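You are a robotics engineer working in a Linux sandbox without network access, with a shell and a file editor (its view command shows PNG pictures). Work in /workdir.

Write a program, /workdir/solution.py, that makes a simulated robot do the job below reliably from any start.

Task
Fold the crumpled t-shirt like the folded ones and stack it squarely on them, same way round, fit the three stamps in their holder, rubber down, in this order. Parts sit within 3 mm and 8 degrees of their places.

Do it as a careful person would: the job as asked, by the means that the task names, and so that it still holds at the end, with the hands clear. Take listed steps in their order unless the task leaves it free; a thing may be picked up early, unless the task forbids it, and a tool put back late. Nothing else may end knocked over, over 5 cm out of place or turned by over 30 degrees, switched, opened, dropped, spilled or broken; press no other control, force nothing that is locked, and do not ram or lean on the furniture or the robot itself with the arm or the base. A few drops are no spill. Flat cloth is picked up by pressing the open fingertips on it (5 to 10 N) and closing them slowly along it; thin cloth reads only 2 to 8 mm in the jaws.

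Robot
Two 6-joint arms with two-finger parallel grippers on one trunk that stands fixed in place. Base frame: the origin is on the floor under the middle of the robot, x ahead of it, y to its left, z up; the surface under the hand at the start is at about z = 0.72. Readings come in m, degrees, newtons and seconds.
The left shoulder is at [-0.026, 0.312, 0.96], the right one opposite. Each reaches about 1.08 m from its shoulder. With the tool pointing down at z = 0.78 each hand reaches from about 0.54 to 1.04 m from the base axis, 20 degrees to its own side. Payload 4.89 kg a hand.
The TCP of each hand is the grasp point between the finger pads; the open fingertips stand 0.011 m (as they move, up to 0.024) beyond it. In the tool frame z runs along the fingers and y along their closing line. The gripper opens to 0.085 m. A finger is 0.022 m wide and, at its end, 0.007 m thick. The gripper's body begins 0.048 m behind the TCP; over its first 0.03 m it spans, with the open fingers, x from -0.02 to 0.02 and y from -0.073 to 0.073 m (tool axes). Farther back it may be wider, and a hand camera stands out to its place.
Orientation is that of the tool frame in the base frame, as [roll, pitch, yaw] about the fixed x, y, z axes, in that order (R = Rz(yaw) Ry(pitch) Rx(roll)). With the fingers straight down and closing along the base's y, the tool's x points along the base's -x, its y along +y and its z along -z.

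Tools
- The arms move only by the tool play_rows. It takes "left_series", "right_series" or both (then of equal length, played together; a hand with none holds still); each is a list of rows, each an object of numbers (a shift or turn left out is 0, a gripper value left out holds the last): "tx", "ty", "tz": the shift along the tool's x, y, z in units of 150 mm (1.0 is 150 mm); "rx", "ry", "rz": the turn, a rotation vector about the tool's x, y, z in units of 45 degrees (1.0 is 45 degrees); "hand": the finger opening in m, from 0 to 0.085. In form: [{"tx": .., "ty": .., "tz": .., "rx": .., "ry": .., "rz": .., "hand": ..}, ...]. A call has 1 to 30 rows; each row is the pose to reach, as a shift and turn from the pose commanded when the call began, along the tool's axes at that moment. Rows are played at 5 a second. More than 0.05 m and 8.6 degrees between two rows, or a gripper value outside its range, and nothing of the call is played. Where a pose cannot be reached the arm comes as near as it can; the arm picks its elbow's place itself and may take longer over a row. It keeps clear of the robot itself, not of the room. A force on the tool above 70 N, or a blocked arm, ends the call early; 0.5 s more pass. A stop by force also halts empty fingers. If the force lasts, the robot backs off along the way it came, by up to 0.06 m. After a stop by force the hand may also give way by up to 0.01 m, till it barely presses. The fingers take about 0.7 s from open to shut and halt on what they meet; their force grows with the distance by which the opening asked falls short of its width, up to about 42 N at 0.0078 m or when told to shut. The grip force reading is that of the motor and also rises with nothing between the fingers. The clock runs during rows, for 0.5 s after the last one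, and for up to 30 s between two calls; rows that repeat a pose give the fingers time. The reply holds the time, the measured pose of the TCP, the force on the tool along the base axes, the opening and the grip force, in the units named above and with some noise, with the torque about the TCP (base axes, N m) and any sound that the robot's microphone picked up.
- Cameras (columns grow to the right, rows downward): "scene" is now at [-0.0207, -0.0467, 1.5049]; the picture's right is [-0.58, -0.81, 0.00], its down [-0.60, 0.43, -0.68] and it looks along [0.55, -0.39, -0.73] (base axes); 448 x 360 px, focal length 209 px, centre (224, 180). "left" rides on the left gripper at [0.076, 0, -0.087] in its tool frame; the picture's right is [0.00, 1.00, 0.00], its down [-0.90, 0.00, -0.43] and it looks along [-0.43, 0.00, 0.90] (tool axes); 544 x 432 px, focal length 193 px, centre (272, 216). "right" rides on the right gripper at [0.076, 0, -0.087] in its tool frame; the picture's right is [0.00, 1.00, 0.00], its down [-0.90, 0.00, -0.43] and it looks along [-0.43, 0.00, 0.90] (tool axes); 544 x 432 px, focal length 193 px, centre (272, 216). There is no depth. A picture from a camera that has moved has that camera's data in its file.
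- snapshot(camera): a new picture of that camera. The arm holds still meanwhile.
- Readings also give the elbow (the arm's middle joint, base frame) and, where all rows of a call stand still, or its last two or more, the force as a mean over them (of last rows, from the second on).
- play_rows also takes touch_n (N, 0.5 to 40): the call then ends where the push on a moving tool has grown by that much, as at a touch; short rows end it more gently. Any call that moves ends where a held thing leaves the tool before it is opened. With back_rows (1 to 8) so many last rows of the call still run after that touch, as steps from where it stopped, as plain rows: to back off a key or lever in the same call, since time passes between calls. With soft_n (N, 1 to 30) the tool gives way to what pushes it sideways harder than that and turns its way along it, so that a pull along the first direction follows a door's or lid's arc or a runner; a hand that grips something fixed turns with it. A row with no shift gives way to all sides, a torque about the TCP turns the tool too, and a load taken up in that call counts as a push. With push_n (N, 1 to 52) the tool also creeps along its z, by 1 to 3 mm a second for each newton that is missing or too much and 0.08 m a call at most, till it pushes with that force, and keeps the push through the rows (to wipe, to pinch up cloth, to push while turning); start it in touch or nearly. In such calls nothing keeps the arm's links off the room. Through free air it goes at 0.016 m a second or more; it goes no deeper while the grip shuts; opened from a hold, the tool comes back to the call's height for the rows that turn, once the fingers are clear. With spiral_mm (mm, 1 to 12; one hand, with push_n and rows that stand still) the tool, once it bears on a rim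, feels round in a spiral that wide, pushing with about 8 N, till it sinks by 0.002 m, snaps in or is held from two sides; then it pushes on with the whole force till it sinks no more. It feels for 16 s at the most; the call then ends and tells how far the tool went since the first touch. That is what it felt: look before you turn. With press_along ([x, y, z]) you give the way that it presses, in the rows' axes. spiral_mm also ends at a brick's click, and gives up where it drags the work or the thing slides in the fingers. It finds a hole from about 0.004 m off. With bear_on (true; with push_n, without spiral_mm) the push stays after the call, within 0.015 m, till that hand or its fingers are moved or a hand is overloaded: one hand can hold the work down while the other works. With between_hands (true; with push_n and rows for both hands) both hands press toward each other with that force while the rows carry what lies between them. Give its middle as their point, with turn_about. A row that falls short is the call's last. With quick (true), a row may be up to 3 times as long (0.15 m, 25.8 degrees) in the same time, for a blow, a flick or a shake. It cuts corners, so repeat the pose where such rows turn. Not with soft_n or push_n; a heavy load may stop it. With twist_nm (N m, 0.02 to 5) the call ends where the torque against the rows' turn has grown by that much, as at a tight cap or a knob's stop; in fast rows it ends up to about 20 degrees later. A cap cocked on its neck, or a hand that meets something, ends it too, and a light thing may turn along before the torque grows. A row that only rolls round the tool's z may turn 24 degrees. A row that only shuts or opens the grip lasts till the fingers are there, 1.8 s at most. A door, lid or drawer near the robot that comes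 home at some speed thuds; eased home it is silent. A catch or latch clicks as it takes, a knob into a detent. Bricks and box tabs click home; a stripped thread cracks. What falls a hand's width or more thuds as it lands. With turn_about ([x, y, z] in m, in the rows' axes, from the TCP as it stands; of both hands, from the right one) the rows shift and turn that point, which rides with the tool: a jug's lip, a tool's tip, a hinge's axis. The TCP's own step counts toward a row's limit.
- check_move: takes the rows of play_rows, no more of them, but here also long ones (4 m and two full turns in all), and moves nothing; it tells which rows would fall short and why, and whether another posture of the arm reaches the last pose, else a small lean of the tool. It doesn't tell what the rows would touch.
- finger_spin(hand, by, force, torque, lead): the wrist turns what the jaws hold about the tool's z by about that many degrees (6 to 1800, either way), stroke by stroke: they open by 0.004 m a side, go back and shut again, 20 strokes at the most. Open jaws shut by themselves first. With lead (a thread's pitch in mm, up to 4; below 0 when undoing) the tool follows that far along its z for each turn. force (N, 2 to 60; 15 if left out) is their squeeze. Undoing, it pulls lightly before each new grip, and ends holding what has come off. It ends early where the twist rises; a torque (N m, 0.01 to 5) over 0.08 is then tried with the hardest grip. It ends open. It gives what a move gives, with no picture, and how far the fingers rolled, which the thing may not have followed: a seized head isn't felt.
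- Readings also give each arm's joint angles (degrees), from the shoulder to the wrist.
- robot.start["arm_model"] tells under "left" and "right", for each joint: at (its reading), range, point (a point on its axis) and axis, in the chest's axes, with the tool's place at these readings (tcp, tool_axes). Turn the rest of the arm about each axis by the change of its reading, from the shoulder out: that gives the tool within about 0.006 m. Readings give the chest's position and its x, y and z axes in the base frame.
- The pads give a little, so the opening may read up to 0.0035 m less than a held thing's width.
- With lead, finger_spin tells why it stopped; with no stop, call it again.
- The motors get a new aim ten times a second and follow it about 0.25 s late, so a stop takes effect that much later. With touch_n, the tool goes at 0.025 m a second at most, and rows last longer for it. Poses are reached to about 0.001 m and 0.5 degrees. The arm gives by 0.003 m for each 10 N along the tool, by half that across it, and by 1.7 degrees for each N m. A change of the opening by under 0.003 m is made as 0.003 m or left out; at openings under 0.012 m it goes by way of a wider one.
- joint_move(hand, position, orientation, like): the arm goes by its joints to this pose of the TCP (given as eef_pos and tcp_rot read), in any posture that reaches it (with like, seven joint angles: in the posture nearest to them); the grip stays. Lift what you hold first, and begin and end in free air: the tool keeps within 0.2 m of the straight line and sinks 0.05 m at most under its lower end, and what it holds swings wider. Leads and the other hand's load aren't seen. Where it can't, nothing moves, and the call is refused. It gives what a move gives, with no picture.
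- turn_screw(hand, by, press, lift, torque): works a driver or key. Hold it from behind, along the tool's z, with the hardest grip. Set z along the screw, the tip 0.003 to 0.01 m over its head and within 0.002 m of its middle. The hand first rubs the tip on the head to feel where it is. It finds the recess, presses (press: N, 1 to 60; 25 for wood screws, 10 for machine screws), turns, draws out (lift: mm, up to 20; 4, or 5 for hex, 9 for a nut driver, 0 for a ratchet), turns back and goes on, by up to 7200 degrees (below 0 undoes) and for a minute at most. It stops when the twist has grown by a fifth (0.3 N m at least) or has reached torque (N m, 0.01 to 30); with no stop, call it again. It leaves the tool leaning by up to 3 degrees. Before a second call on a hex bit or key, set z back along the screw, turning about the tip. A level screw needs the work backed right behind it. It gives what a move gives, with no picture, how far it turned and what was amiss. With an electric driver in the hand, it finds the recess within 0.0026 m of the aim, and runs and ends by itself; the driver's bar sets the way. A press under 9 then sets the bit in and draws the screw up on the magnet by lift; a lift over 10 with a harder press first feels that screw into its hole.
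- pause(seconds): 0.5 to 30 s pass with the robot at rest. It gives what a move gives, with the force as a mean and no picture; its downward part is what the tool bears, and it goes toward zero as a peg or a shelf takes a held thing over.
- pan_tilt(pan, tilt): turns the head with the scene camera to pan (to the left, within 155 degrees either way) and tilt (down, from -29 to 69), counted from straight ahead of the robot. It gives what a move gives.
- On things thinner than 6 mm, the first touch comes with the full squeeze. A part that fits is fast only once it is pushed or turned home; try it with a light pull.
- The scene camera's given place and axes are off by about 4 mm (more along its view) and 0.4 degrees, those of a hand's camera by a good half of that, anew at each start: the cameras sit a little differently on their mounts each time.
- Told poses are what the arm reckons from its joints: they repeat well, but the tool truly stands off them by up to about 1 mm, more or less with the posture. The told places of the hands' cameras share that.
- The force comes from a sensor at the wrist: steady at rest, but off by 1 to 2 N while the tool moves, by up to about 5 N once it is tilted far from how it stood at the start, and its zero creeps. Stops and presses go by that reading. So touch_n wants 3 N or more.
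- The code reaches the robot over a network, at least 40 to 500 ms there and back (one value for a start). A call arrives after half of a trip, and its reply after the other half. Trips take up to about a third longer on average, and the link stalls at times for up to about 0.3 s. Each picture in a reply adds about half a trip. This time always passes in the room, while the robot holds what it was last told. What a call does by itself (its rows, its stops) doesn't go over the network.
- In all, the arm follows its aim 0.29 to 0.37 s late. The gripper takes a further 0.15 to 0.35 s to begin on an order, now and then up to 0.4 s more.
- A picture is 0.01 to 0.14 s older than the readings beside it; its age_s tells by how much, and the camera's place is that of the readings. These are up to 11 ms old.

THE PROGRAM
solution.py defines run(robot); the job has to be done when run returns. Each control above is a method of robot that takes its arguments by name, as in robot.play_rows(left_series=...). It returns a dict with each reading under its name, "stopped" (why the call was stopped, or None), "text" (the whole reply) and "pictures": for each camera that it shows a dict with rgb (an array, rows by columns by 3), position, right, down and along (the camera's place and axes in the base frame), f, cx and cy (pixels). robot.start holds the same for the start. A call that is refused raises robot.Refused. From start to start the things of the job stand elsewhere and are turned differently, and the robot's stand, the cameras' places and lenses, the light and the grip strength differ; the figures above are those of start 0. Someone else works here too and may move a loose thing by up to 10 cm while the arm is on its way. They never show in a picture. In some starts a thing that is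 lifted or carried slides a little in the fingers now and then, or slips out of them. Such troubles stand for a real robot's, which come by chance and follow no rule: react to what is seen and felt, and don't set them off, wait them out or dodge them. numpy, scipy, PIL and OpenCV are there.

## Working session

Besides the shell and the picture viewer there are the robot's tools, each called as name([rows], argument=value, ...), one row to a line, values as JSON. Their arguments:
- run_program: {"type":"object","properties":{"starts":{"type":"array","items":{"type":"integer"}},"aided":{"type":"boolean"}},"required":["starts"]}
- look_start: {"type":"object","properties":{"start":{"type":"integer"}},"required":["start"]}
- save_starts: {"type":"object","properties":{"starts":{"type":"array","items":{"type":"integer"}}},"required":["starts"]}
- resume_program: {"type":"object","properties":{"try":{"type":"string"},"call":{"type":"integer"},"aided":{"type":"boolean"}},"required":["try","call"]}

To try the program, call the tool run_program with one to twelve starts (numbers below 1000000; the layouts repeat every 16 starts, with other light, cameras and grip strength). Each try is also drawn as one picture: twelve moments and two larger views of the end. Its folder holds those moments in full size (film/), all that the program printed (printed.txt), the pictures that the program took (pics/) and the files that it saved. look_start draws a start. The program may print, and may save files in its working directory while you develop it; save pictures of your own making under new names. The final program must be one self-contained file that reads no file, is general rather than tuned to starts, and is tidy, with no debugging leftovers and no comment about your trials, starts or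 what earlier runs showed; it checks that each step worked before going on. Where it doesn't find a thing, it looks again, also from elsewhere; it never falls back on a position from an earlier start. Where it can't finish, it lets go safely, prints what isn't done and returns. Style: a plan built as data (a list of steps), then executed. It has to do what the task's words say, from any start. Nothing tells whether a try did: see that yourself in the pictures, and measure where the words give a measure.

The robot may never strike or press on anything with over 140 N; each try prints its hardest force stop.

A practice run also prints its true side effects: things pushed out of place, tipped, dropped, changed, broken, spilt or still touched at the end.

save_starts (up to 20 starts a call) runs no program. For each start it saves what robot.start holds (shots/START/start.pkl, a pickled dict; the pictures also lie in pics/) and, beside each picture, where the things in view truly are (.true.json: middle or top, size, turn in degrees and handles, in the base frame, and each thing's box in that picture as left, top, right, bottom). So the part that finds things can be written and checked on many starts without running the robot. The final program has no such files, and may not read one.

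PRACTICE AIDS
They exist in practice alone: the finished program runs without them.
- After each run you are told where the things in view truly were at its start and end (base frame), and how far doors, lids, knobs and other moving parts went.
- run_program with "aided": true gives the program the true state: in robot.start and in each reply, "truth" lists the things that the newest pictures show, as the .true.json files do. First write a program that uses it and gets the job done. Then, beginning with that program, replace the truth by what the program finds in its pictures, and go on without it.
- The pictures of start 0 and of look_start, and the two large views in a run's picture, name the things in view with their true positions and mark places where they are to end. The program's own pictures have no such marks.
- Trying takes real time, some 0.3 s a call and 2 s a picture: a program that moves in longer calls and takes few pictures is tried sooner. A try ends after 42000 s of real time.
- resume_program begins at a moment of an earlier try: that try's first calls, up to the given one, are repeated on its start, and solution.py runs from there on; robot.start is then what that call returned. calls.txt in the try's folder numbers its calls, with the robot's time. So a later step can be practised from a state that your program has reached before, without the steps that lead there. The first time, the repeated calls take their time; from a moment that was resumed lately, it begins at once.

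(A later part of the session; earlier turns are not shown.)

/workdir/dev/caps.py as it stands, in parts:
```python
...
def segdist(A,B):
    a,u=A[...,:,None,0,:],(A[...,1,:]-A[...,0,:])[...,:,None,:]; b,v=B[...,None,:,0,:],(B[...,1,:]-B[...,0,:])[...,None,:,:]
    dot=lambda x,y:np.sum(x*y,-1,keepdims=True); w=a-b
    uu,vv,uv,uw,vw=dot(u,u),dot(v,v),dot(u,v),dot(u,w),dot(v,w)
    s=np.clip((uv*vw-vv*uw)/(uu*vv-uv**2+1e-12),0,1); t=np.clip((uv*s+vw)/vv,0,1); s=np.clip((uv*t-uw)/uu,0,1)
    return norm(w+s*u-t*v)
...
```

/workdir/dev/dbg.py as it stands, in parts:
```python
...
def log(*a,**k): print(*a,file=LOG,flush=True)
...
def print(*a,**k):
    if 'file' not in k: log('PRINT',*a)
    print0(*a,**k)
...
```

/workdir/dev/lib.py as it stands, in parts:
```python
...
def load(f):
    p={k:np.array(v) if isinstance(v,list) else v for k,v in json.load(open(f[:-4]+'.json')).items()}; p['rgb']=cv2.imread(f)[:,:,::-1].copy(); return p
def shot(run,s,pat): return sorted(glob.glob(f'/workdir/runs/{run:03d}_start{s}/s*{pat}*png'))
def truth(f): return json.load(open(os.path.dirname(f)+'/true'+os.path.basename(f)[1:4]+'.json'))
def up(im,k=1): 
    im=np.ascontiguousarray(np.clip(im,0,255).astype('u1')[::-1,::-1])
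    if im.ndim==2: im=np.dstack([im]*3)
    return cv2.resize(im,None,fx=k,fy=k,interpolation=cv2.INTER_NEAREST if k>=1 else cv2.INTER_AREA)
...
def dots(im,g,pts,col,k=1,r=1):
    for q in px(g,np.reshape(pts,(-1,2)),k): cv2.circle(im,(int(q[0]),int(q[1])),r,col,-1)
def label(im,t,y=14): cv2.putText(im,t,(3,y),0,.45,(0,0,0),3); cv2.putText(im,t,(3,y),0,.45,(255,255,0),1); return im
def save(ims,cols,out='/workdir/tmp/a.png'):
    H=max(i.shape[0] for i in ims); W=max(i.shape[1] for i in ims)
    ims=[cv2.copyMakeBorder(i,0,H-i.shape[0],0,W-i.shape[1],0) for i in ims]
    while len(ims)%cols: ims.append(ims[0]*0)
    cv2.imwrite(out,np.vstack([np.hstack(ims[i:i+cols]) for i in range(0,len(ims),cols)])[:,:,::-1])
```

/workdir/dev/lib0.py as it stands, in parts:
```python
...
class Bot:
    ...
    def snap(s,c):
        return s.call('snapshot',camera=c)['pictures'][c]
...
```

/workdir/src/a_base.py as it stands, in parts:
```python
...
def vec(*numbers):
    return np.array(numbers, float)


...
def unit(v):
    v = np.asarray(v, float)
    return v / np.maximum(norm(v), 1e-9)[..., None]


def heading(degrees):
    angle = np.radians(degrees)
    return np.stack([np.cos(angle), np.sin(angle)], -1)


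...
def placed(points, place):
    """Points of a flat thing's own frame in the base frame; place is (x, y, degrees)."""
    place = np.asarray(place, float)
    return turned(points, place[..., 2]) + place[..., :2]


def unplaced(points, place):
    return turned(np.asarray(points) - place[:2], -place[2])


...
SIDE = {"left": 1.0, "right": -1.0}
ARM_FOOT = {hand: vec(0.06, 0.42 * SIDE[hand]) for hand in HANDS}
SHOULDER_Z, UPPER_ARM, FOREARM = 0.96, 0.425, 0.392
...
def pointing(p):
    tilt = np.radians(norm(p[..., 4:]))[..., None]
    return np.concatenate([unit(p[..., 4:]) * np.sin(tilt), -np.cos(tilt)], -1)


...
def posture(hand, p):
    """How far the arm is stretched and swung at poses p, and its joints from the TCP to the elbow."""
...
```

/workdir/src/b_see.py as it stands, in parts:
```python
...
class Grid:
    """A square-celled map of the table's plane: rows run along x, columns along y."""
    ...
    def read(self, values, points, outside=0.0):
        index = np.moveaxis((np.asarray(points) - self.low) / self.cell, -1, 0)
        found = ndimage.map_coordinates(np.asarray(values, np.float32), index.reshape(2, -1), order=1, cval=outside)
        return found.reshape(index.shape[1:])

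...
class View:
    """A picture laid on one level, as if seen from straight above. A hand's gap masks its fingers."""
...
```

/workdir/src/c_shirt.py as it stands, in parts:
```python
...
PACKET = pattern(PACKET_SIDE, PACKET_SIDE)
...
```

```bash
cd /workdir && cat > tmp/t.py <<'E'
exec(open('/workdir/dev/lib.py').read()); exec(open('/workdir/dev/caps.py').read()); import re
from scipy.optimize import least_squares
POS,NEG,BP,BN=pickle.load(open('tmp/cal.pkl','rb'))
def L2(hand,p,x):
    post=posture(hand,p); tcp,wrist,knuckle,fe,elbow=np.moveaxis(post.joints,-2,0)
    aside=np.concatenate([heading(post.swing-90*SIDE[hand]),np.zeros(post.swing.shape+(1,))],-1)
    sh=np.broadcast_to(np.append(ARM_FOOT[hand],SHOULDER_Z),tcp.shape); along=pointing(p)
    back=np.concatenate([-heading(p[...,3]),np.zeros(p.shape[:-1]+(1,))],-1); back=unit(back-along*np.sum(back*along,-1,keepdims=True)); side=np.cross(along,back)
    L={'house':(sh,sh+x[0]*aside,x[1]),'upper':(sh+x[2]*aside,elbow+x[2]*aside,x[3]),
       'elbow':(elbow,elbow+x[4]*aside,x[5]),'fore':(elbow,fe,.045),'w1':(fe,knuckle,x[6]),
       'w2':(knuckle+x[15]*(knuckle-wrist),wrist,x[7]),'tool':(wrist-x[8]*along,tcp-.09*along,x[9]),'jaw':(tcp-x[10]*along-x[11]*side,tcp-x[10]*along+x[11]*side,x[12]),
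       'cam':(tcp-.1*along,tcp-.1*along+x[13]*back,x[14])}
    return np.stack([np.stack(l[:2],-2) for l in L.values()],-3),vec(*[l[2] for l in L.values()]),list(L)
Lp,Rp,S=(np.array([p[i] for p in POS]) for i in range(3))
def res(x,full=False):
    (A,ra,n),(B,rb,_)=L2('left',Lp,x),L2('right',Rp,x); M=segdist(A,B)-ra[:,None]-rb
    return (M,n) if full else np.r_[M.min((1,2))+.7*S,.15*(x-x0)]
x0=vec(.16,.07,.138,.06,.16,.06,.04,.04,.02,.04,.06,.03,.02,.08,.02,0)
r=least_squares(res,x0,loss='soft_l1',f_scale=.005); print(r.x.round(3)); print(np.percentile(res(r.x)[:-16],[0,5,25,50,75,95,99,100])*1000)
M,names=res(r.x,True); C={}
for m,s in zip(M,S): i=np.unravel_index(m.argmin(),m.shape); C.setdefault(tuple(sorted((names[i[0]],names[i[1]]))),[]).append(m.min()+.7*s)
for kk,v in sorted(C.items(),key=lambda kv:-len(kv[1]))[:24]: print('   ',kk,len(v),(np.percentile(v,[0,25,50,75,100])*1000).round())
print('body')
for h,p,s in sorted(BP,key=lambda b:b[1][2])[::3]:
    A,ra,n=L2(h,p,r.x); A=A[3:]; ra=ra[3:]; pts=np.linspace(A[:,0],A[:,1],5); 
    d=np.hypot(np.maximum(pts[...,0]-.15,0),np.maximum(pts[...,2]-.8,0))-ra; i=np.unravel_index(d.argmin(),d.shape)
    print(h[0],p.round(2),s,n[3+i[1]],pts[i].round(3),d.min().round(3))
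E
python tmp/t.py
```

```text
[0.135 0.097 0.144 0.045 0.161 0.092 0.045 0.041 0.042 0.035 0.023 0.066 0.003 0.092 0.003 0.   ]
[-23.7339 -11.4871  -3.1668  -0.2515   3.4504  13.4928  23.6947  33.3899]
    ('w2', 'w2') 79 [-5. -2. -1.  1.  5.]
    ('w1', 'w2') 46 [-9. -5. -3.  3. 27.]
    ('tool', 'w2') 44 [-5.  1.  2.  4. 11.]
    ('house', 'tool') 35 [-14.  -5.   0.   4.  19.]
    ('tool', 'tool') 35 [-20. -10.  -2.   3.   7.]
    ('house', 'w1') 26 [-20. -13.  -1.   4.  15.]
    ('tool', 'w1') 26 [-12.  -1.   1.   5.  19.]
    ('house', 'w2') 21 [-14.  -9.  -1.   5.  15.]
    ('elbow', 'tool') 20 [-7. -3.  1.  5. 14.]
    ('cam', 'house') 15 [-10.  -4.   3.  12.  25.]
    ('house', 'jaw') 11 [-3. -1.  0.  8. 14.]
    ('elbow', 'w2') 11 [-5. -4. -3.  1.  6.]
    ('cam', 'tool') 9 [-10.  -6.  -4.  -1.   2.]
    ('elbow', 'w1') 7 [-24. -12.  -0.   8.  25.]
    ('upper', 'w1') 7 [-9. -0.  4.  5.  9.]
    ('tool', 'upper') 6 [-15.  -3.  -2.   1.   3.]
    ('jaw', 'tool') 5 [-10.  -7.  -2.  -1.   3.]
    ('jaw', 'jaw') 4 [-3. -3. -2.  5. 22.]
    ('cam', 'upper') 3 [-2. -1. -0.  1.  3.]
    ('upper', 'w2') 3 [-6. -6. -5.  9. 24.]
    ('cam', 'w2') 2 [-1.  0.  2.  3.  4.]
    ('w1', 'w1') 1 [33. 33. 33. 33. 33.]
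    ('cam', 'w1') 1 [5. 5. 5. 5. 5.]
body
l [   0.22   -0.19    0.75 -140.95    9.27  -11.79] 0.011 jaw [ 0.177 -0.138  0.755] 0.023
l [  0.29   0.05   0.75  87.21  19.67 -40.47] 0.015 w1 [0.145 0.239 0.861] 0.016
r [  0.21   0.02   0.76 116.85   0.    -0.  ] 0.016 jaw [ 0.153 -0.012  0.783] -0.001
r [  0.21   0.23   0.76 163.72  16.97  23.82] 0.012 tool [0.18  0.194 0.839] 0.013
l [ 0.27  0.11  0.76 13.45 27.85 -8.94] 0.01 cam [0.143 0.094 0.81 ] 0.007
l [   0.24   -0.22    0.76 -144.51   34.35  -27.3 ] 0.007 tool [ 0.195 -0.182  0.825] 0.016
l [  0.17  -0.18   0.77 -17.24 -19.61 -37.98] 0.016 jaw [ 0.168 -0.186  0.809] 0.017
l [  0.26  -0.11   0.77 -67.42  31.01 -29.42] 0.006 jaw [ 0.188 -0.124  0.764] 0.035
l [  0.21  -0.04   0.78 -71.46  -0.01   0.01] 0.011 jaw [ 0.147 -0.061  0.803] -0.001
l [  0.22  -0.09   0.78 -74.16   4.17  13.23] 0.008 jaw [ 0.152 -0.111  0.793] -0.002
l [  0.2   -0.2    0.79 -51.04  13.07  -3.33] 0.018 jaw [ 0.14  -0.243  0.803] -0.0
l [  0.18  -0.03   0.79 -17.11   3.78 -12.95] 0.011 jaw [ 0.169 -0.053  0.819] 0.024
l [  0.24  -0.01   0.79 -80.86  27.     0.39] 0.013 jaw [ 0.17  -0.023  0.781] 0.017
r [ 0.23 -0.03  0.8  76.89 33.77 20.7 ] 0.017 jaw [ 0.164 -0.025  0.782] 0.011
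l [ 0.2  -0.14  0.8  56.39 -0.    0.01] 0.016 jaw [ 0.144 -0.105  0.821] 0.017
l [   0.2    -0.22    0.8  -116.31   25.93   -4.96] 0.021 jaw [ 0.14  -0.191  0.79 ] -0.003
l [   0.19   -0.04    0.8  -137.24   26.39    0.76] 0.018 jaw [0.142 0.009 0.798] -0.003
l [  0.23  -0.02   0.8   77.2   22.12 -39.19] 0.011 jaw [0.172 0.008 0.779] 0.019
l [  0.16   0.16   0.81 -95.15  -0.01   0.01] 0.008 jaw [0.132 0.167 0.829] 0.025
r [  0.19   0.1    0.81 -19.87  -2.55  12.57] 0.007 jaw [0.165 0.032 0.818] 0.02
l [   0.18   -0.05    0.81 -105.23   -0.01    0.01] 0.008 jaw [ 0.122 -0.031  0.831] 0.027
l [   0.18    0.05    0.81 -107.15   13.48   36.05] 0.019 jaw [0.115 0.058 0.823] 0.02
l [  0.16  -0.04   0.81 -16.53  10.59   7.23] 0.024 jaw [ 0.142 -0.109  0.819] 0.016
r [ 0.17 -0.03  0.81 51.99  0.    0.03] 0.012 jaw [ 0.149 -0.012  0.831] 0.028
r [  0.15  -0.06   0.81 114.71   4.95 -11.8 ] 0.015 jaw [ 0.143 -0.057  0.83 ] 0.027
l [  0.14  -0.2    0.81 -24.38  20.54 -38.77] 0.021 jaw [ 0.154 -0.131  0.792] 0.001
l [ 0.12  0.09  0.81 72.27 -0.    0.  ] 0.005 jaw [0.12  0.089 0.831] 0.028
l [   0.08    0.12    0.81 -158.04   -0.     -0.  ] 0.006 jaw [0.052 0.181 0.831] 0.028
r [ 0.23 -0.    0.81 78.89 41.99 12.73] 0.018 jaw [0.169 0.001 0.783] 0.015
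r [ 0.17 -0.06  0.82 73.68 12.41 -1.16] 0.005 jaw [ 0.105 -0.045  0.826] 0.023
l [  0.19   0.2    0.82 -82.58  12.78  21.37] 0.013 jaw [0.127 0.187 0.82 ] 0.017
r [  0.14  -0.09   0.83 -42.66  38.63 -15.51] 0.009 jaw [ 0.082 -0.127  0.823] 0.02
l [  0.17  -0.04   0.83 -24.5   25.78  31.24] 0.011 jaw [ 0.141 -0.095  0.81 ] 0.007
r [ 0.18  0.    0.84 94.01 38.   11.18] 0.003 jaw [ 0.11  -0.004  0.818] 0.015
l [   0.15    0.05    0.9  -146.3    43.83   10.2 ] 0.016 jaw [0.102 0.101 0.894] 0.091
r [   0.12   -0.65    0.91 -118.67   12.98   -5.88] 0.014 jaw [ 0.062 -0.622  0.918] 0.115
r [ 0.23 -0.28  0.92 54.88  9.85  9.24] 0.008 jaw [ 0.176 -0.241  0.944] 0.143
r [  0.25  -0.36   0.93  75.2  -10.84   6.97] 0.005 jaw [ 0.19  -0.342  0.971] 0.173
l [  0.2    0.27   0.94  37.07  -5.76 -36.66] 0.065 jaw [0.164 0.329 0.931] 0.129
r [ 0.15  0.01  1.1  32.47 44.47  6.91] 0.015 jaw [0.102 0.058 1.092] 0.288
l [  0.1   -0.02   1.1  -25.54  28.89   4.59] 0.01 jaw [ 0.057 -0.077  1.101] 0.298
r [ 0.36 -0.35  1.1  -3.62 30.42 28.42] 0.005 jaw [ 0.35  -0.418  1.085] 0.345
```

```bash
cd /workdir && cat > dev/stack.py <<'E'
# stack.py run start..: pile, packet and stacked pictures in the pile's frame
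exec(open('/workdir/dev/lib.py').read())
run=int(sys.argv[1]); ims=[]; N=int(os.environ.get('N',4))
for L in sys.argv[2:]:
    fp=shot(run,L,'find_pile')[0]; p=load(fp); c=(p['position']+unit(p['along']*(0,0,1))*0)[:2]
    lg=open(f'/workdir/runs/{run:03d}_start{L}/log.txt').read(); import re
    P=vec(*map(float,re.search(r'find_pile packet \S+ \[([^\]]*)\]',lg)[1].split()))
    def pic(f,pl,z):
        g=Grid((-.27,-.15),(.06,.15),.0009); g.points=placed(g.points,pl); p=load(f); im=up(View(p,g,z).rgb); g=Grid((-.27,-.15),(.06,.15),.0009)
        dots(im,g,PACKET[0],(255,255,0),1,1); t=''
        if 'own' in p:
            for q,col in zip(p['own'],((255,0,0),(255,128,0),(0,255,0),(0,255,255),(255,0,255))): dots(im,g,unplaced(q[:2],pl),col,1,3)
            s=truth(f)['blue t-shirt']; t=' %s top %.3f'%(s.get('size'),s['top_z'])
        return label(im,'%s:%s%s'%(L,os.path.basename(f)[1:4],t))
    row=[]
    for f in sorted(shot(run,L,'fold_across-find_shirt')+shot(run,L,'stack_shirt-find_shirt')+shot(run,L,'find_shirt')[-1:])[-1:]:
        m=re.search(r'\n%d snap.*\n(?:  #.*\n)*?  #.*packet \S+ \[([^\]]*)\]'%int(os.path.basename(f)[1:4]),lg)
        if m: row.append(pic(f,vec(*map(float,m[1].split())),.735))
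    row+=[pic(f,P,.775) for f in shot(run,L,'stack_shirt-look')+shot(run,L,'on_pile')]
    ims+=row
save(ims,N)
E
N=5 python dev/stack.py 12 0 1 && echo ok; python -c "
import json;d=json.load(open('/workdir/runs/012_start0/true168.json'));print(d['blue t-shirt']);print(d['folded blue t-shirt'])"; grep -E "packet|unmoved" runs/012_start{0,1,6}/log.txt | cut -c12-140
```

```text
ok
{'name': 'blue t-shirt', 'centre': [0.349, -0.155, 0.786], 'corners': [[0.468, -0.097, 0.778], [0.277, -0.085, 0.778], [0.278, -0.232, 0.765], [0.469, -0.197, 0.765]], 'top_z': 0.833, 'own_corners': [[0.448, -0.104, 0.77], [0.413, -0.189, 0.784], [0.336, -0.161, 0.812], [0.303, -0.098, 0.769]], 'lies_open': 0.21, 'neck': [0.459, -0.15, 0.775]}
{'name': 'folded blue t-shirt', 'centre': [0.376, -0.15, 0.751], 'size': [0.189, 0.229, 0.021], 'yaw': -89.0, 'tilt': 0, 'foot_top_z': [0.741, 0.762]}
art0/log.txt:  # find_pile packet 1.00 [ 0.483 -0.147  1.734] area 0.0355 cpu 0.0
art0/log.txt:21 snap right pinch-check_cloth_unmoved 0.21 0.825
art0/log.txt:  # pinch check_cloth_unmoved [0.63 0.  ] cpu 0.0
art0/log.txt:43 snap right pinch-check_cloth_unmoved 0.16 0.799
art0/log.txt:  # pinch check_cloth_unmoved [0. 0.] cpu 0.0
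art0/log.txt:53 snap left pinch-check_cloth_unmoved 0.4 0.781
art0/log.txt:  # pinch check_cloth_unmoved [0. 0.] cpu 0.0
art0/log.txt:64 snap left pinch-check_cloth_unmoved 0.6 0.745
art0/log.txt:  # pinch check_cloth_unmoved [0. 0.] cpu 0.0
art0/log.txt:73 snap right pinch-check_cloth_unmoved 0.9 0.767
art0/log.txt:  # pinch check_cloth_unmoved [2.34 0.  ] cpu 0.0
art0/log.txt:85 snap left pinch-check_cloth_unmoved 0.83 0.758
art0/log.txt:  # pinch check_cloth_unmoved [0. 0.] cpu 0.0
art0/log.txt:96 snap left pinch-check_cloth_unmoved 0.59 0.744
art0/log.txt:  # pinch check_cloth_unmoved [0. 0.] cpu 0.0
art0/log.txt:105 snap left pinch-check_cloth_unmoved 0.42 0.762
art0/log.txt:  # pinch check_cloth_unmoved [0. 0.] cpu 0.0
art0/log.txt:116 snap right pinch-check_cloth_unmoved 0.58 0.745
art0/log.txt:  # pinch check_cloth_unmoved [0. 0.] cpu 0.0
art0/log.txt:125 snap right pinch-check_cloth_unmoved 0.83 0.746
art0/log.txt:  # pinch check_cloth_unmoved [0. 0.] cpu 0.0
art0/log.txt:133 snap right pinch-check_cloth_unmoved 0.7 0.751
art0/log.txt:  # pinch check_cloth_unmoved [0. 0.] cpu 0.0
art0/log.txt:144 snap right pinch-check_cloth_unmoved 0.68 0.766
art0/log.txt:  # pinch check_cloth_unmoved [0. 0.] cpu 0.0
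art0/log.txt:  # is_packet packet None cpu 0.0
art0/log.txt:152 snap right pinch-check_cloth_unmoved 0.5 0.763
art0/log.txt:  # pinch check_cloth_unmoved [0. 0.] cpu 0.0
art0/log.txt:  # is_packet packet 0.93 [ 0.674  0.465 49.736] area 0.0390 cpu 0.0
art0/log.txt:  # is_packet packet 0.93 [ 0.674  0.465 49.736] area 0.0390 cpu 0.0
art0/log.txt:  # find_pile packet 1.00 [ 0.483 -0.147  1.398] area 0.0356 cpu 0.0
art0/log.txt:  # carry_to_pile packet 0.93 [ 0.674  0.465 49.736] area 0.0390 cpu 0.0
art0/log.txt:162 snap left pinch-check_cloth_unmoved 0.26 0.77
art0/log.txt:  # pinch check_cloth_unmoved [0.54 0.  ] cpu 0.0
art0/log.txt:  # is_packet packet 0.96 [ 0.478 -0.145  2.308] area 0.0335 cpu 0.0
art0/log.txt:  # stack_shirt packet 0.96 [ 0.478 -0.145  2.308] area 0.0335 cpu 0.0
art1/log.txt:  # find_pile packet 1.00 [0.442 0.606 1.492] area 0.0347 cpu 0.0
art1/log.txt:21 snap right pinch-check_cloth_unmoved 0.21 0.826
art1/log.txt:  # pinch check_cloth_unmoved [0.63 0.  ] cpu 0.0
art1/log.txt:30 snap left pinch-check_cloth_unmoved 0.38 0.767
art1/log.txt:  # pinch check_cloth_unmoved [0. 0.] cpu 0.0
art1/log.txt:41 snap left pinch-check_cloth_unmoved 0.76 0.747
art1/log.txt:  # pinch check_cloth_unmoved [0. 0.] cpu 0.0
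art1/log.txt:50 snap right pinch-check_cloth_unmoved 0.93 0.751
art1/log.txt:  # pinch check_cloth_unmoved [0. 0.] cpu 0.0
art1/log.txt:58 snap right pinch-check_cloth_unmoved 0.72 0.751
art1/log.txt:  # pinch check_cloth_unmoved [0. 0.] cpu 0.0
art1/log.txt:  # is_packet packet None cpu 0.0
art1/log.txt:66 snap right pinch-check_cloth_unmoved 0.54 0.761
art1/log.txt:  # pinch check_cloth_unmoved [0. 0.] cpu 0.0
art1/log.txt:  # is_packet packet 1.00 [ 0.641  0.288 38.612] area 0.0390 cpu 0.0
art1/log.txt:  # is_packet packet 1.00 [ 0.641  0.288 38.612] area 0.0390 cpu 0.0
art1/log.txt:  # find_pile packet 1.00 [0.442 0.606 1.039] area 0.0347 cpu 0.0
art1/log.txt:  # carry_to_pile packet 1.00 [ 0.641  0.288 38.612] area 0.0390 cpu 0.0
art1/log.txt:76 snap left pinch-check_cloth_unmoved 0.28 0.769
art1/log.txt:  # pinch check_cloth_unmoved [0. 0.] cpu 0.0
art1/log.txt:  # is_packet packet 0.76 [ 0.671  0.276 31.064] area 0.0326 cpu 0.0
art1/log.txt:  # find_pile packet 1.00 [0.442 0.606 1.201] area 0.0347 cpu 0.0
art1/log.txt:  # carry_to_pile packet 0.76 [ 0.671  0.276 31.064] area 0.0326 cpu 0.0
art1/log.txt:87 snap left pinch-check_cloth_unmoved 0.23 0.773
art1/log.txt:  # pinch check_cloth_unmoved [0. 0.] cpu 0.0
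art1/log.txt:  # is_packet packet 0.72 [ 0.425  0.641 22.924] area 0.0346 cpu 0.0
art1/log.txt:  # stack_shirt packet 0.72 [ 0.425  0.641 22.924] area 0.0346 cpu 0.0
art1/log.txt:  # carry_to_pile packet 0.72 [ 0.425  0.641 22.924] area 0.0346 cpu 0.0
art1/log.txt:96 snap left pinch-check_cloth_unmoved 0.23 0.82
art1/log.txt:  # pinch check_cloth_unmoved [0.45 0.  ] cpu 0.0
art1/log.txt:  # is_packet packet 0.93 [0.441 0.601 0.656] area 0.0344 cpu 0.0
art1/log.txt:  # stack_shirt packet 0.93 [0.441 0.601 0.656] area 0.0344 cpu 0.0
art6/log.txt:  # find_pile packet 1.00 [ 0.414  0.281 45.974] area 0.0353 cpu 0.0
art6/log.txt:21 snap right pinch-check_cloth_unmoved 0.21 0.826
art6/log.txt:  # pinch check_cloth_unmoved [0. 0.] cpu 0.0
art6/log.txt:30 snap left pinch-check_cloth_unmoved 0.39 0.766
art6/log.txt:  # pinch check_cloth_unmoved [0.   2.16] cpu 0.0
art6/log.txt:41 snap left pinch-check_cloth_unmoved 0.88 0.746
art6/log.txt:  # pinch check_cloth_unmoved [0. 0.] cpu 0.0
art6/log.txt:50 snap left pinch-check_cloth_unmoved 0.97 0.744
art6/log.txt:  # pinch check_cloth_unmoved [0. 0.] cpu 0.0
art6/log.txt:58 snap left pinch-check_cloth_unmoved 0.77 0.754
art6/log.txt:  # pinch check_cloth_unmoved [0. 0.] cpu 0.0
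art6/log.txt:66 snap left pinch-check_cloth_unmoved 0.76 0.755
art6/log.txt:  # pinch check_cloth_unmoved [0. 0.] cpu 0.0
art6/log.txt:  # is_packet packet None cpu 0.0
art6/log.txt:74 snap right pinch-check_cloth_unmoved 0.55 0.754
art6/log.txt:  # pinch check_cloth_unmoved [0. 0.] cpu 0.0
art6/log.txt:  # is_packet packet 0.58 [  0.766  -0.246 -79.93 ] area 0.0401 cpu 0.0
art6/log.txt:84 snap right pinch-check_cloth_unmoved 0.29 0.783
art6/log.txt:  # pinch check_cloth_unmoved [0. 0.] cpu 0.0
art6/log.txt:93 snap left pinch-check_cloth_unmoved 0.55 0.751
art6/log.txt:  # pinch check_cloth_unmoved [0. 0.] cpu 0.0
art6/log.txt:104 snap right pinch-check_cloth_unmoved 0.72 0.747
art6/log.txt:  # pinch check_cloth_unmoved [0.18 0.  ] cpu 0.0
art6/log.txt:113 snap right pinch-check_cloth_unmoved 0.84 0.755
art6/log.txt:  # pinch check_cloth_unmoved [0. 0.] cpu 0.0
art6/log.txt:122 snap left pinch-check_cloth_unmoved 0.91 0.75
art6/log.txt:  # pinch check_cloth_unmoved [0. 0.] cpu 0.0
art6/log.txt:130 snap left pinch-check_cloth_unmoved 0.72 0.75
art6/log.txt:  # pinch check_cloth_unmoved [0. 0.] cpu 0.0
art6/log.txt:  # is_packet packet None cpu 0.0
art6/log.txt:138 snap right pinch-check_cloth_unmoved 0.53 0.754
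art6/log.txt:  # pinch check_cloth_unmoved [0. 0.] cpu 0.0
art6/log.txt:  # is_packet packet 0.65 [  0.78   -0.234 -72.231] area 0.0391 cpu 0.0
art6/log.txt:  # is_packet packet 0.65 [  0.78   -0.234 -72.231] area 0.0391 cpu 0.0
art6/log.txt:  # find_pile packet 1.00 [ 0.415  0.281 45.743] area 0.0353 cpu 0.0
art6/log.txt:  # carry_to_pile packet 0.65 [  0.78   -0.234 -72.231] area 0.0391 cpu 0.0
art6/log.txt:148 snap right pinch-check_cloth_unmoved 0.29 0.774
art6/log.txt:  # pinch check_cloth_unmoved [0.63 0.  ] cpu 0.0
art6/log.txt:  # is_packet packet 0.63 [ 0.425  0.271 39.218] area 0.0571 cpu 0.0
art6/log.txt:161 snap right pinch-check_cloth_unmoved 0.37 0.818
art6/log.txt:  # pinch check_cloth_unmoved [0. 0.] cpu 0.0
art6/log.txt:170 snap left pinch-check_cloth_unmoved 0.45 0.769
art6/log.txt:  # pinch check_cloth_unmoved [0. 0.] cpu 0.0
art6/log.txt:181 snap right pinch-check_cloth_unmoved 0.54 0.752
art6/log.txt:  # pinch check_cloth_unmoved [0. 0.] cpu 0.0
art6/log.txt:190 snap right pinch-check_cloth_unmoved 0.27 0.776
art6/log.txt:  # pinch check_cloth_unmoved [0. 0.] cpu 0.0
art6/log.txt:199 snap left pinch-check_cloth_unmoved 0.38 0.767
art6/log.txt:  # pinch check_cloth_unmoved [0. 0.] cpu 0.0
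art6/log.txt:210 snap right pinch-check_cloth_unmoved 0.53 0.756
art6/log.txt:  # pinch check_cloth_unmoved [0. 0.] cpu 0.0
```

View /workdir/tmp/a.png

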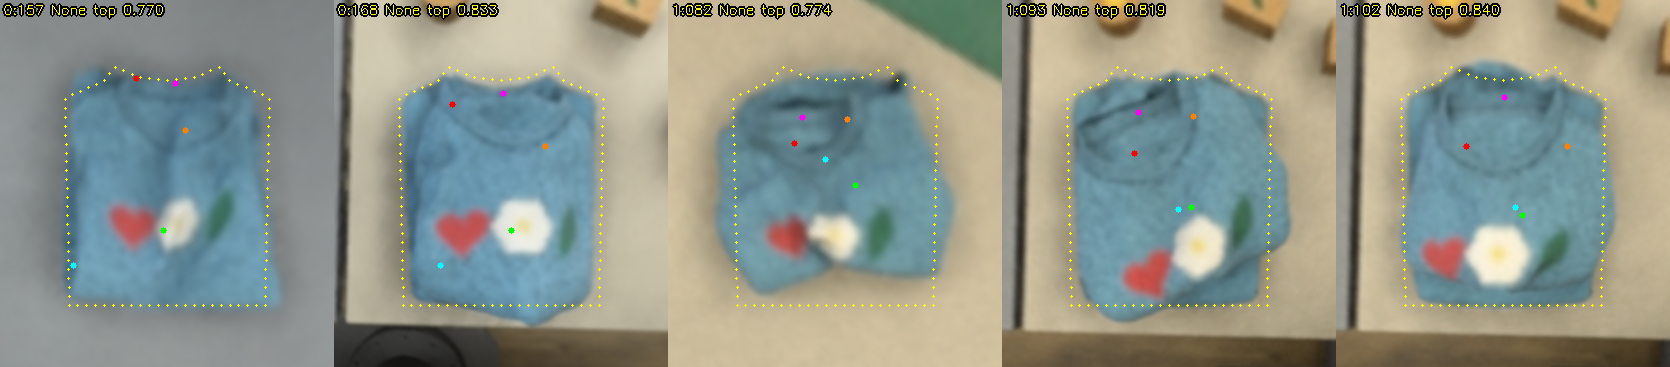

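```bash
cd /workdir; wc -l src/* dev/*; cat dev/build.sh
```

```text
   282 src/a_base.py
   126 src/b_see.py
    95 src/c_parts.py
   154 src/c_shirt.py
    77 src/d_room.py
   143 src/e_ways.py
   112 src/f_worker.py
    92 src/g_find.py
   168 src/h_spread.py
   158 src/i_fold.py
    82 src/j_stamps.py
    40 src/k_plan.py
     2 dev/build.sh
    19 dev/caps.py
    72 dev/dbg.py
    18 dev/e1.py
     9 dev/e2.py
    40 dev/e3.py
    28 dev/e4.py
   163 dev/e5.py
    18 dev/e6.py
     3 dev/e7.py
    37 dev/e8.py
    22 dev/lib.py
    76 dev/lib0.py
    64 dev/mock.py
     2 dev/mockall.sh
    14 dev/mont.py
    13 dev/rooms.py
    21 dev/seq.py
    21 dev/stack.py
    20 dev/vw.py
  2191 total
#!/bin/sh
cd /workdir; cat src/*.py "$@" > solution.py; python -c "import ast;ast.parse(open('solution.py').read())"; wc -l solution.py
```

```bash
cd /workdir; cat src/a_base.py; cat dev/caps.py
```

```text
import contextlib
import itertools
from collections import Counter, namedtuple

import cv2
import numpy as np
from scipy import ndimage
from scipy.spatial import cKDTree
from scipy.spatial.transform import Rotation

HANDS = ("left", "right")
TABLE_Z = 0.72
OPEN = 0.085


class Setback(Exception):
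    """An action did not work out; the scene has to be looked at anew."""


class Spoilt(Setback):
    """What earlier steps had achieved is lost."""


# ---------------------------------------------------------------- geometry

def vec(*numbers):
    return np.array(numbers, float)


def norm(v):
    return np.linalg.norm(v, axis=-1)


def unit(v):
    v = np.asarray(v, float)
    return v / np.maximum(norm(v), 1e-9)[..., None]


def heading(degrees):
    angle = np.radians(degrees)
    return np.stack([np.cos(angle), np.sin(angle)], -1)


def bearing(v):
    v = np.asarray(v)
    return np.degrees(np.arctan2(v[..., 1], v[..., 0]))


def wrap(degrees, period=360.0):
    return (degrees + period / 2) % period - period / 2


def turned(points, degrees):
    points = np.asarray(points, float)
    c, s = np.cos(np.radians(degrees)), np.sin(np.radians(degrees))
    x, y = points[..., 0], points[..., 1]
    return np.stack([c * x - s * y, s * x + c * y], -1)


def placed(points, place):
    """Points of a flat thing's own frame in the base frame; place is (x, y, degrees)."""
    place = np.asarray(place, float)
    return turned(points, place[..., 2]) + place[..., :2]


def unplaced(points, place):
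    return turned(np.asarray(points) - place[:2], -place[2])


def other(hand):
    return HANDS[hand == "left"]


# ---------------------------------------------------------------- the arms' build
# A pose is (x, y, z, yaw, lean x, lean y). At yaw 0 the fingers close along the base's y;
# the lean, in degrees, is the way in which they point off the vertical.

SIDE = {"left": 1.0, "right": -1.0}
ARM_FOOT = {hand: vec(0.06, 0.42 * SIDE[hand]) for hand in HANDS}
SHOULDER_Z, UPPER_ARM, FOREARM = 0.96, 0.425, 0.392
WRIST_ASIDE, WRIST_AHEAD, TOOL_LENGTH = 0.134, 0.1, 0.242
STRETCH_LIMIT = 0.80
STRETCH_LEAST = 0.165
ROLL_LIMIT = 160.0


def pose(xy, z, yaw=0.0, lean=(0.0, 0.0)):
    xy, lean = np.asarray(xy, float), np.asarray(lean, float)
    return np.stack(np.broadcast_arrays(xy[..., 0], xy[..., 1], z, yaw, lean[..., 0], lean[..., 1]), -1)


def raised(p, by):
    return p + vec(0, 0, by, 0, 0, 0)


def tool_axes(p):
    tilt = Rotation.from_rotvec([p[5], -p[4], 0], degrees=True)
    return (tilt * Rotation.from_euler("z", p[3], degrees=True)).as_matrix() @ np.diag([-1.0, 1.0, -1.0])


def pointing(p):
    tilt = np.radians(norm(p[..., 4:]))[..., None]
    return np.concatenate([unit(p[..., 4:]) * np.sin(tilt), -np.cos(tilt)], -1)


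def fingertip(gap):
    """How far the fingertips stand beyond the TCP at this opening."""
    return 0.011 + 0.94 * (np.sqrt(0.05715 ** 2 - (gap / 2 - 0.005) ** 2) - 0.0431)


Posture = namedtuple("Posture", "stretch swing joints")


def posture(hand, p):
    """How far the arm is stretched and swung at poses p, and its joints from the TCP to the elbow."""
    along = pointing(p)
    wrist = p[..., :3] - TOOL_LENGTH * along
    out = wrist[..., :2] - ARM_FOOT[hand]
    swing = bearing(out) + SIDE[hand] * np.degrees(np.arcsin(WRIST_ASIDE / np.maximum(norm(out), WRIST_ASIDE)))
    level = np.zeros(np.shape(swing) + (1,))
    aside = np.concatenate([heading(swing - 90 * SIDE[hand]), level], -1)
    knuckle = wrist - WRIST_AHEAD * SIDE[hand] * unit(np.cross(aside, along))
    forearm_end = knuckle - WRIST_ASIDE * aside
    shoulder = np.append(ARM_FOOT[hand], SHOULDER_Z)
    stretch = norm(forearm_end - shoulder)
    line = unit(forearm_end - shoulder)
    ahead = np.minimum((stretch ** 2 + UPPER_ARM ** 2 - FOREARM ** 2) / (2 * stretch), UPPER_ARM)[..., None]
    elbow = shoulder + ahead * line + np.sqrt(UPPER_ARM ** 2 - ahead ** 2) * SIDE[hand] * np.cross(aside, line)
    return Posture(stretch, swing, np.stack([p[..., :3], wrist, knuckle, forearm_end, elbow], -2))


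def within_reach(hand, p):
    """The poses p, leaning outwards as far as it takes to reach them."""
    p = np.array(p, float)
    outwards = unit(p[..., :2] - ARM_FOOT[hand])
    for _ in range(20):
        short = (posture(hand, p).stretch > STRETCH_LIMIT - 0.01) & (np.sum(p[..., 4:] * outwards, -1) < 55)
        if not np.any(short):
            break
        p[..., 4:] += 5.0 * outwards * short[..., None]
    return p


def roll(hand, p):
    """The last joint's turn from the middle of its range."""
    return p[..., 3] - posture(hand, p).swing


def arm_balls(hand, p):
    """Middles and radii of balls that cover the gripper, its camera and the arm up to the elbow."""
    joints = posture(hand, p).joints
    spots = [(0, 0.0, 0.02), (0, 0.3, 0.05), (0, 0.6, 0.05), (0, 1.0, 0.06), (1, 1.0, 0.06), (2, 0.5, 0.06),
             (2, 1.0, 0.06), (3, 0.25, 0.055), (3, 0.5, 0.055), (3, 0.75, 0.06), (3, 1.0, 0.08)]
    middles = [joints[..., i, :] * (1 - t) + joints[..., i + 1, :] * t for i, t, _ in spots]
    along = pointing(p)
    back = np.concatenate([-heading(p[..., 3]), np.zeros(p.shape[:-1] + (1,))], -1)
    back = unit(back - along * np.sum(back * along, -1, keepdims=True))
    middles.append(p[..., :3] - 0.095 * along + 0.076 * back)
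    return np.stack(middles, -2), vec(*[radius for _, _, radius in spots], 0.035)


def arms_apart(left, right):
    (a, ra), (b, rb) = arm_balls("left", left), arm_balls("right", right)
    return (norm(a[..., :, None, :] - b[..., None, :, :]) - ra[:, None] - rb).min((-1, -2))


# ---------------------------------------------------------------- moving

ROW_TIME = 0.2
FAST, BRISK, GENTLE, CREEP = 0.55, 0.35, 0.2, 0.06

Leg = namedtuple("Leg", "poses speed gaps", defaults=(FAST, {}))


def grip_leg(hands, gap):
    return Leg({}, gaps={hand: gap for hand in hands})


class Arms:
    """Plays legs of motion, given as poses in the base frame, and keeps the newest readings."""

    def __init__(self, robot):
        self.robot = robot
        self.readings = robot.start

    def call(self, control, **arguments):
        try:
            reply = getattr(self.robot, control)(**arguments)
        except self.robot.Refused as refusal:
            raise Setback(f"{control} was refused: {refusal}") from refusal
        if "left_eef_pos" in reply:
            self.readings = reply
        return reply

    def snapshot(self, camera):
        return self.call("snapshot", camera=camera)["pictures"][camera]

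    def gap(self, hand):
        return self.readings[hand + "_finger_gap"]

    def force(self, hand):
        return vec(*self.readings[hand + "_contact_force"])

    def pose(self, hand):
        position = self.readings[hand + "_eef_pos"]
        axes = Rotation.from_euler("xyz", self.readings[hand + "_tcp_rot"], degrees=True).as_matrix()
        lean = unit(axes[:2, 2]) * np.degrees(np.arctan2(norm(axes[:2, 2]), -axes[2, 2]))
        upright = Rotation.from_rotvec([-lean[1], lean[0], 0], degrees=True).as_matrix() @ axes
        p = pose(position[:2], position[2], bearing(-upright[:2, 0]), lean)
        p[3] += wrap(roll(hand, p)) - roll(hand, p)
        return p

    def aim(self, hand):
        """The pose that the hand is told to hold: where it is, plus what the arm gives under a push."""
        push = self.force(hand)[2]
        return raised(self.pose(hand), -0.0003 * push if push > 3 else 0.0)

    def rows(self, legs, quick):
        """The legs as rows for each hand; motion eases in and out wherever the hands rest."""
        hands = [hand for hand in HANDS if any(hand in leg.poses or hand in leg.gaps for leg in legs)]
        first = np.array([self.aim(hand) for hand in hands])
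        here, stations = first, []
        for moving, group in itertools.groupby(legs, lambda leg: bool(leg.poses)):
            group = list(group)
            if not moving:
                stations += [(here, leg.gaps) for leg in group]
                continue
            knots, times = [here], [0.0]
            for leg in group:
                here = np.array([leg.poses.get(hand, p) for hand, p in zip(hands, here)])
                change = here - knots[-1]
                turn = (abs(change[:, 3]) + norm(change[:, 4:])).max() / (110.0 if quick else 40.0)
                times.append(times[-1] + max(norm(change[:, :3]).max() / leg.speed, turn, 1e-3))
                knots.append(here)
            paces = np.ones(int(np.ceil(times[-1] / ROW_TIME + 1.1)))
            paces[0], paces[-1] = 0.55, 0.35
            for time in np.cumsum(paces) / paces.sum() * times[-1]:
                i = min(np.searchsorted(times, time), len(group)) - 1
                share = (time - times[i]) / (times[i + 1] - times[i])
                gaps = {hand: gap for leg in group[:i + 1] for hand, gap in leg.gaps.items()}
                stations.append((knots[i] + share * (knots[i + 1] - knots[i]), gaps))
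        series = {}
        for k, hand in enumerate(hands):
            axes = tool_axes(first[k])
            series[hand + "_series"] = []
            for poses, gaps in stations:
                shift = axes.T @ (poses[k, :3] - first[k, :3]) / 0.15
                turn = Rotation.from_matrix(axes.T @ tool_axes(poses[k])).as_rotvec(degrees=True) / 45
                row = dict(zip(("tx", "ty", "tz", "rx", "ry", "rz"), np.round([*shift, *turn], 6).tolist()))
                if hand in gaps:
                    row["hand"] = float(gaps[hand])
                series[hand + "_series"].append(row)
        return series

    def play(self, *legs, **options):
        """Plays the legs in one call where they fit into one, and returns the last reply."""
        series = self.rows(legs, quick=not options)
        count = len(next(iter(series.values())))
        if count > 30:
            if len(legs) == 1:
                halfway = {hand: (self.pose(hand) + p) / 2 for hand, p in legs[0].poses.items()}
                legs = (legs[0]._replace(poses=halfway), legs[0])
            reply = self.play(*legs[:len(legs) // 2], **options)
            return reply if cut_short(reply) else self.play(*legs[len(legs) // 2:], **options)
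        if not options and any(long_rows(rows) for rows in series.values()):
            options = {"quick": True}
        return self.call("play_rows", **series, **options)

    def move(self, *legs):
        reply = self.play(*legs)
        if cut_short(reply):
            raise Setback(f"a move ended early ({reply['stopped'] or 'out of reach'})")


def long_rows(rows):
    steps = np.diff([[0.0] * 6] + [list(row.values())[:6] for row in rows], axis=0)
    return norm(steps[:, :3]).max() * 0.15 > 0.049 or norm(steps[:, 3:]).max() * 45 > 8.4


def cut_short(reply):
    return bool(reply["stopped"]) or "out of reach" in reply["text"]


def links_of(hand, p):
    post=posture(hand,p); tcp,wrist,knuckle,fe,elbow=np.moveaxis(post.joints,-2,0)
    aside=np.concatenate([heading(post.swing-90*SIDE[hand]),np.zeros(post.swing.shape+(1,))],-1)
    sh=np.broadcast_to(np.append(ARM_FOOT[hand],SHOULDER_Z),tcp.shape); along=pointing(p)
    back=np.concatenate([-heading(p[...,3]),np.zeros(p.shape[:-1]+(1,))],-1); back=unit(back-along*np.sum(back*along,-1,keepdims=True)); side=np.cross(along,back)
    L={'base':(sh-(0,0,.16),sh+(0,0,.02),.06),'house':(sh+.038*aside,sh+.158*aside,.06),'upper':(sh+.138*aside,elbow+.138*aside,.05),
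       'elbow':(elbow+.027*aside,elbow+.147*aside,.055),'fore':(elbow+.007*aside,fe+.007*aside,.038),'w1':(fe-.006*aside,knuckle,.04),
       'w2':(knuckle,wrist+.1*(wrist-knuckle),.04),'tool':(wrist-.02*along,tcp-.09*along,.04),'jaw':(tcp-.06*along-.03*side,tcp-.06*along+.03*side,.02),'fing':(tcp-.06*along,tcp+.012*along,.012),
       'cam':(tcp-.1*along+.03*back,tcp-.1*along+.08*back,.02)}
    return np.stack([np.stack(l[:2],-2) for l in L.values()],-3),vec(*[l[2] for l in L.values()]),list(L)
def segdist(A,B):
    a,u=A[...,:,None,0,:],(A[...,1,:]-A[...,0,:])[...,:,None,:]; b,v=B[...,None,:,0,:],(B[...,1,:]-B[...,0,:])[...,None,:,:]
    dot=lambda x,y:np.sum(x*y,-1,keepdims=True); w=a-b
    uu,vv,uv,uw,vw=dot(u,u),dot(v,v),dot(u,v),dot(u,w),dot(v,w)
    s=np.clip((uv*vw-vv*uw)/(uu*vv-uv**2+1e-12),0,1); t=np.clip((uv*s+vw)/vv,0,1); s=np.clip((uv*t-uw)/uu,0,1)
    return norm(w+s*u-t*v)
def pairs(l,r):
    (A,ra,n),(B,rb,_)=links_of('left',l),links_of('right',r); return segdist(A,B)-ra[:,None]-rb
```

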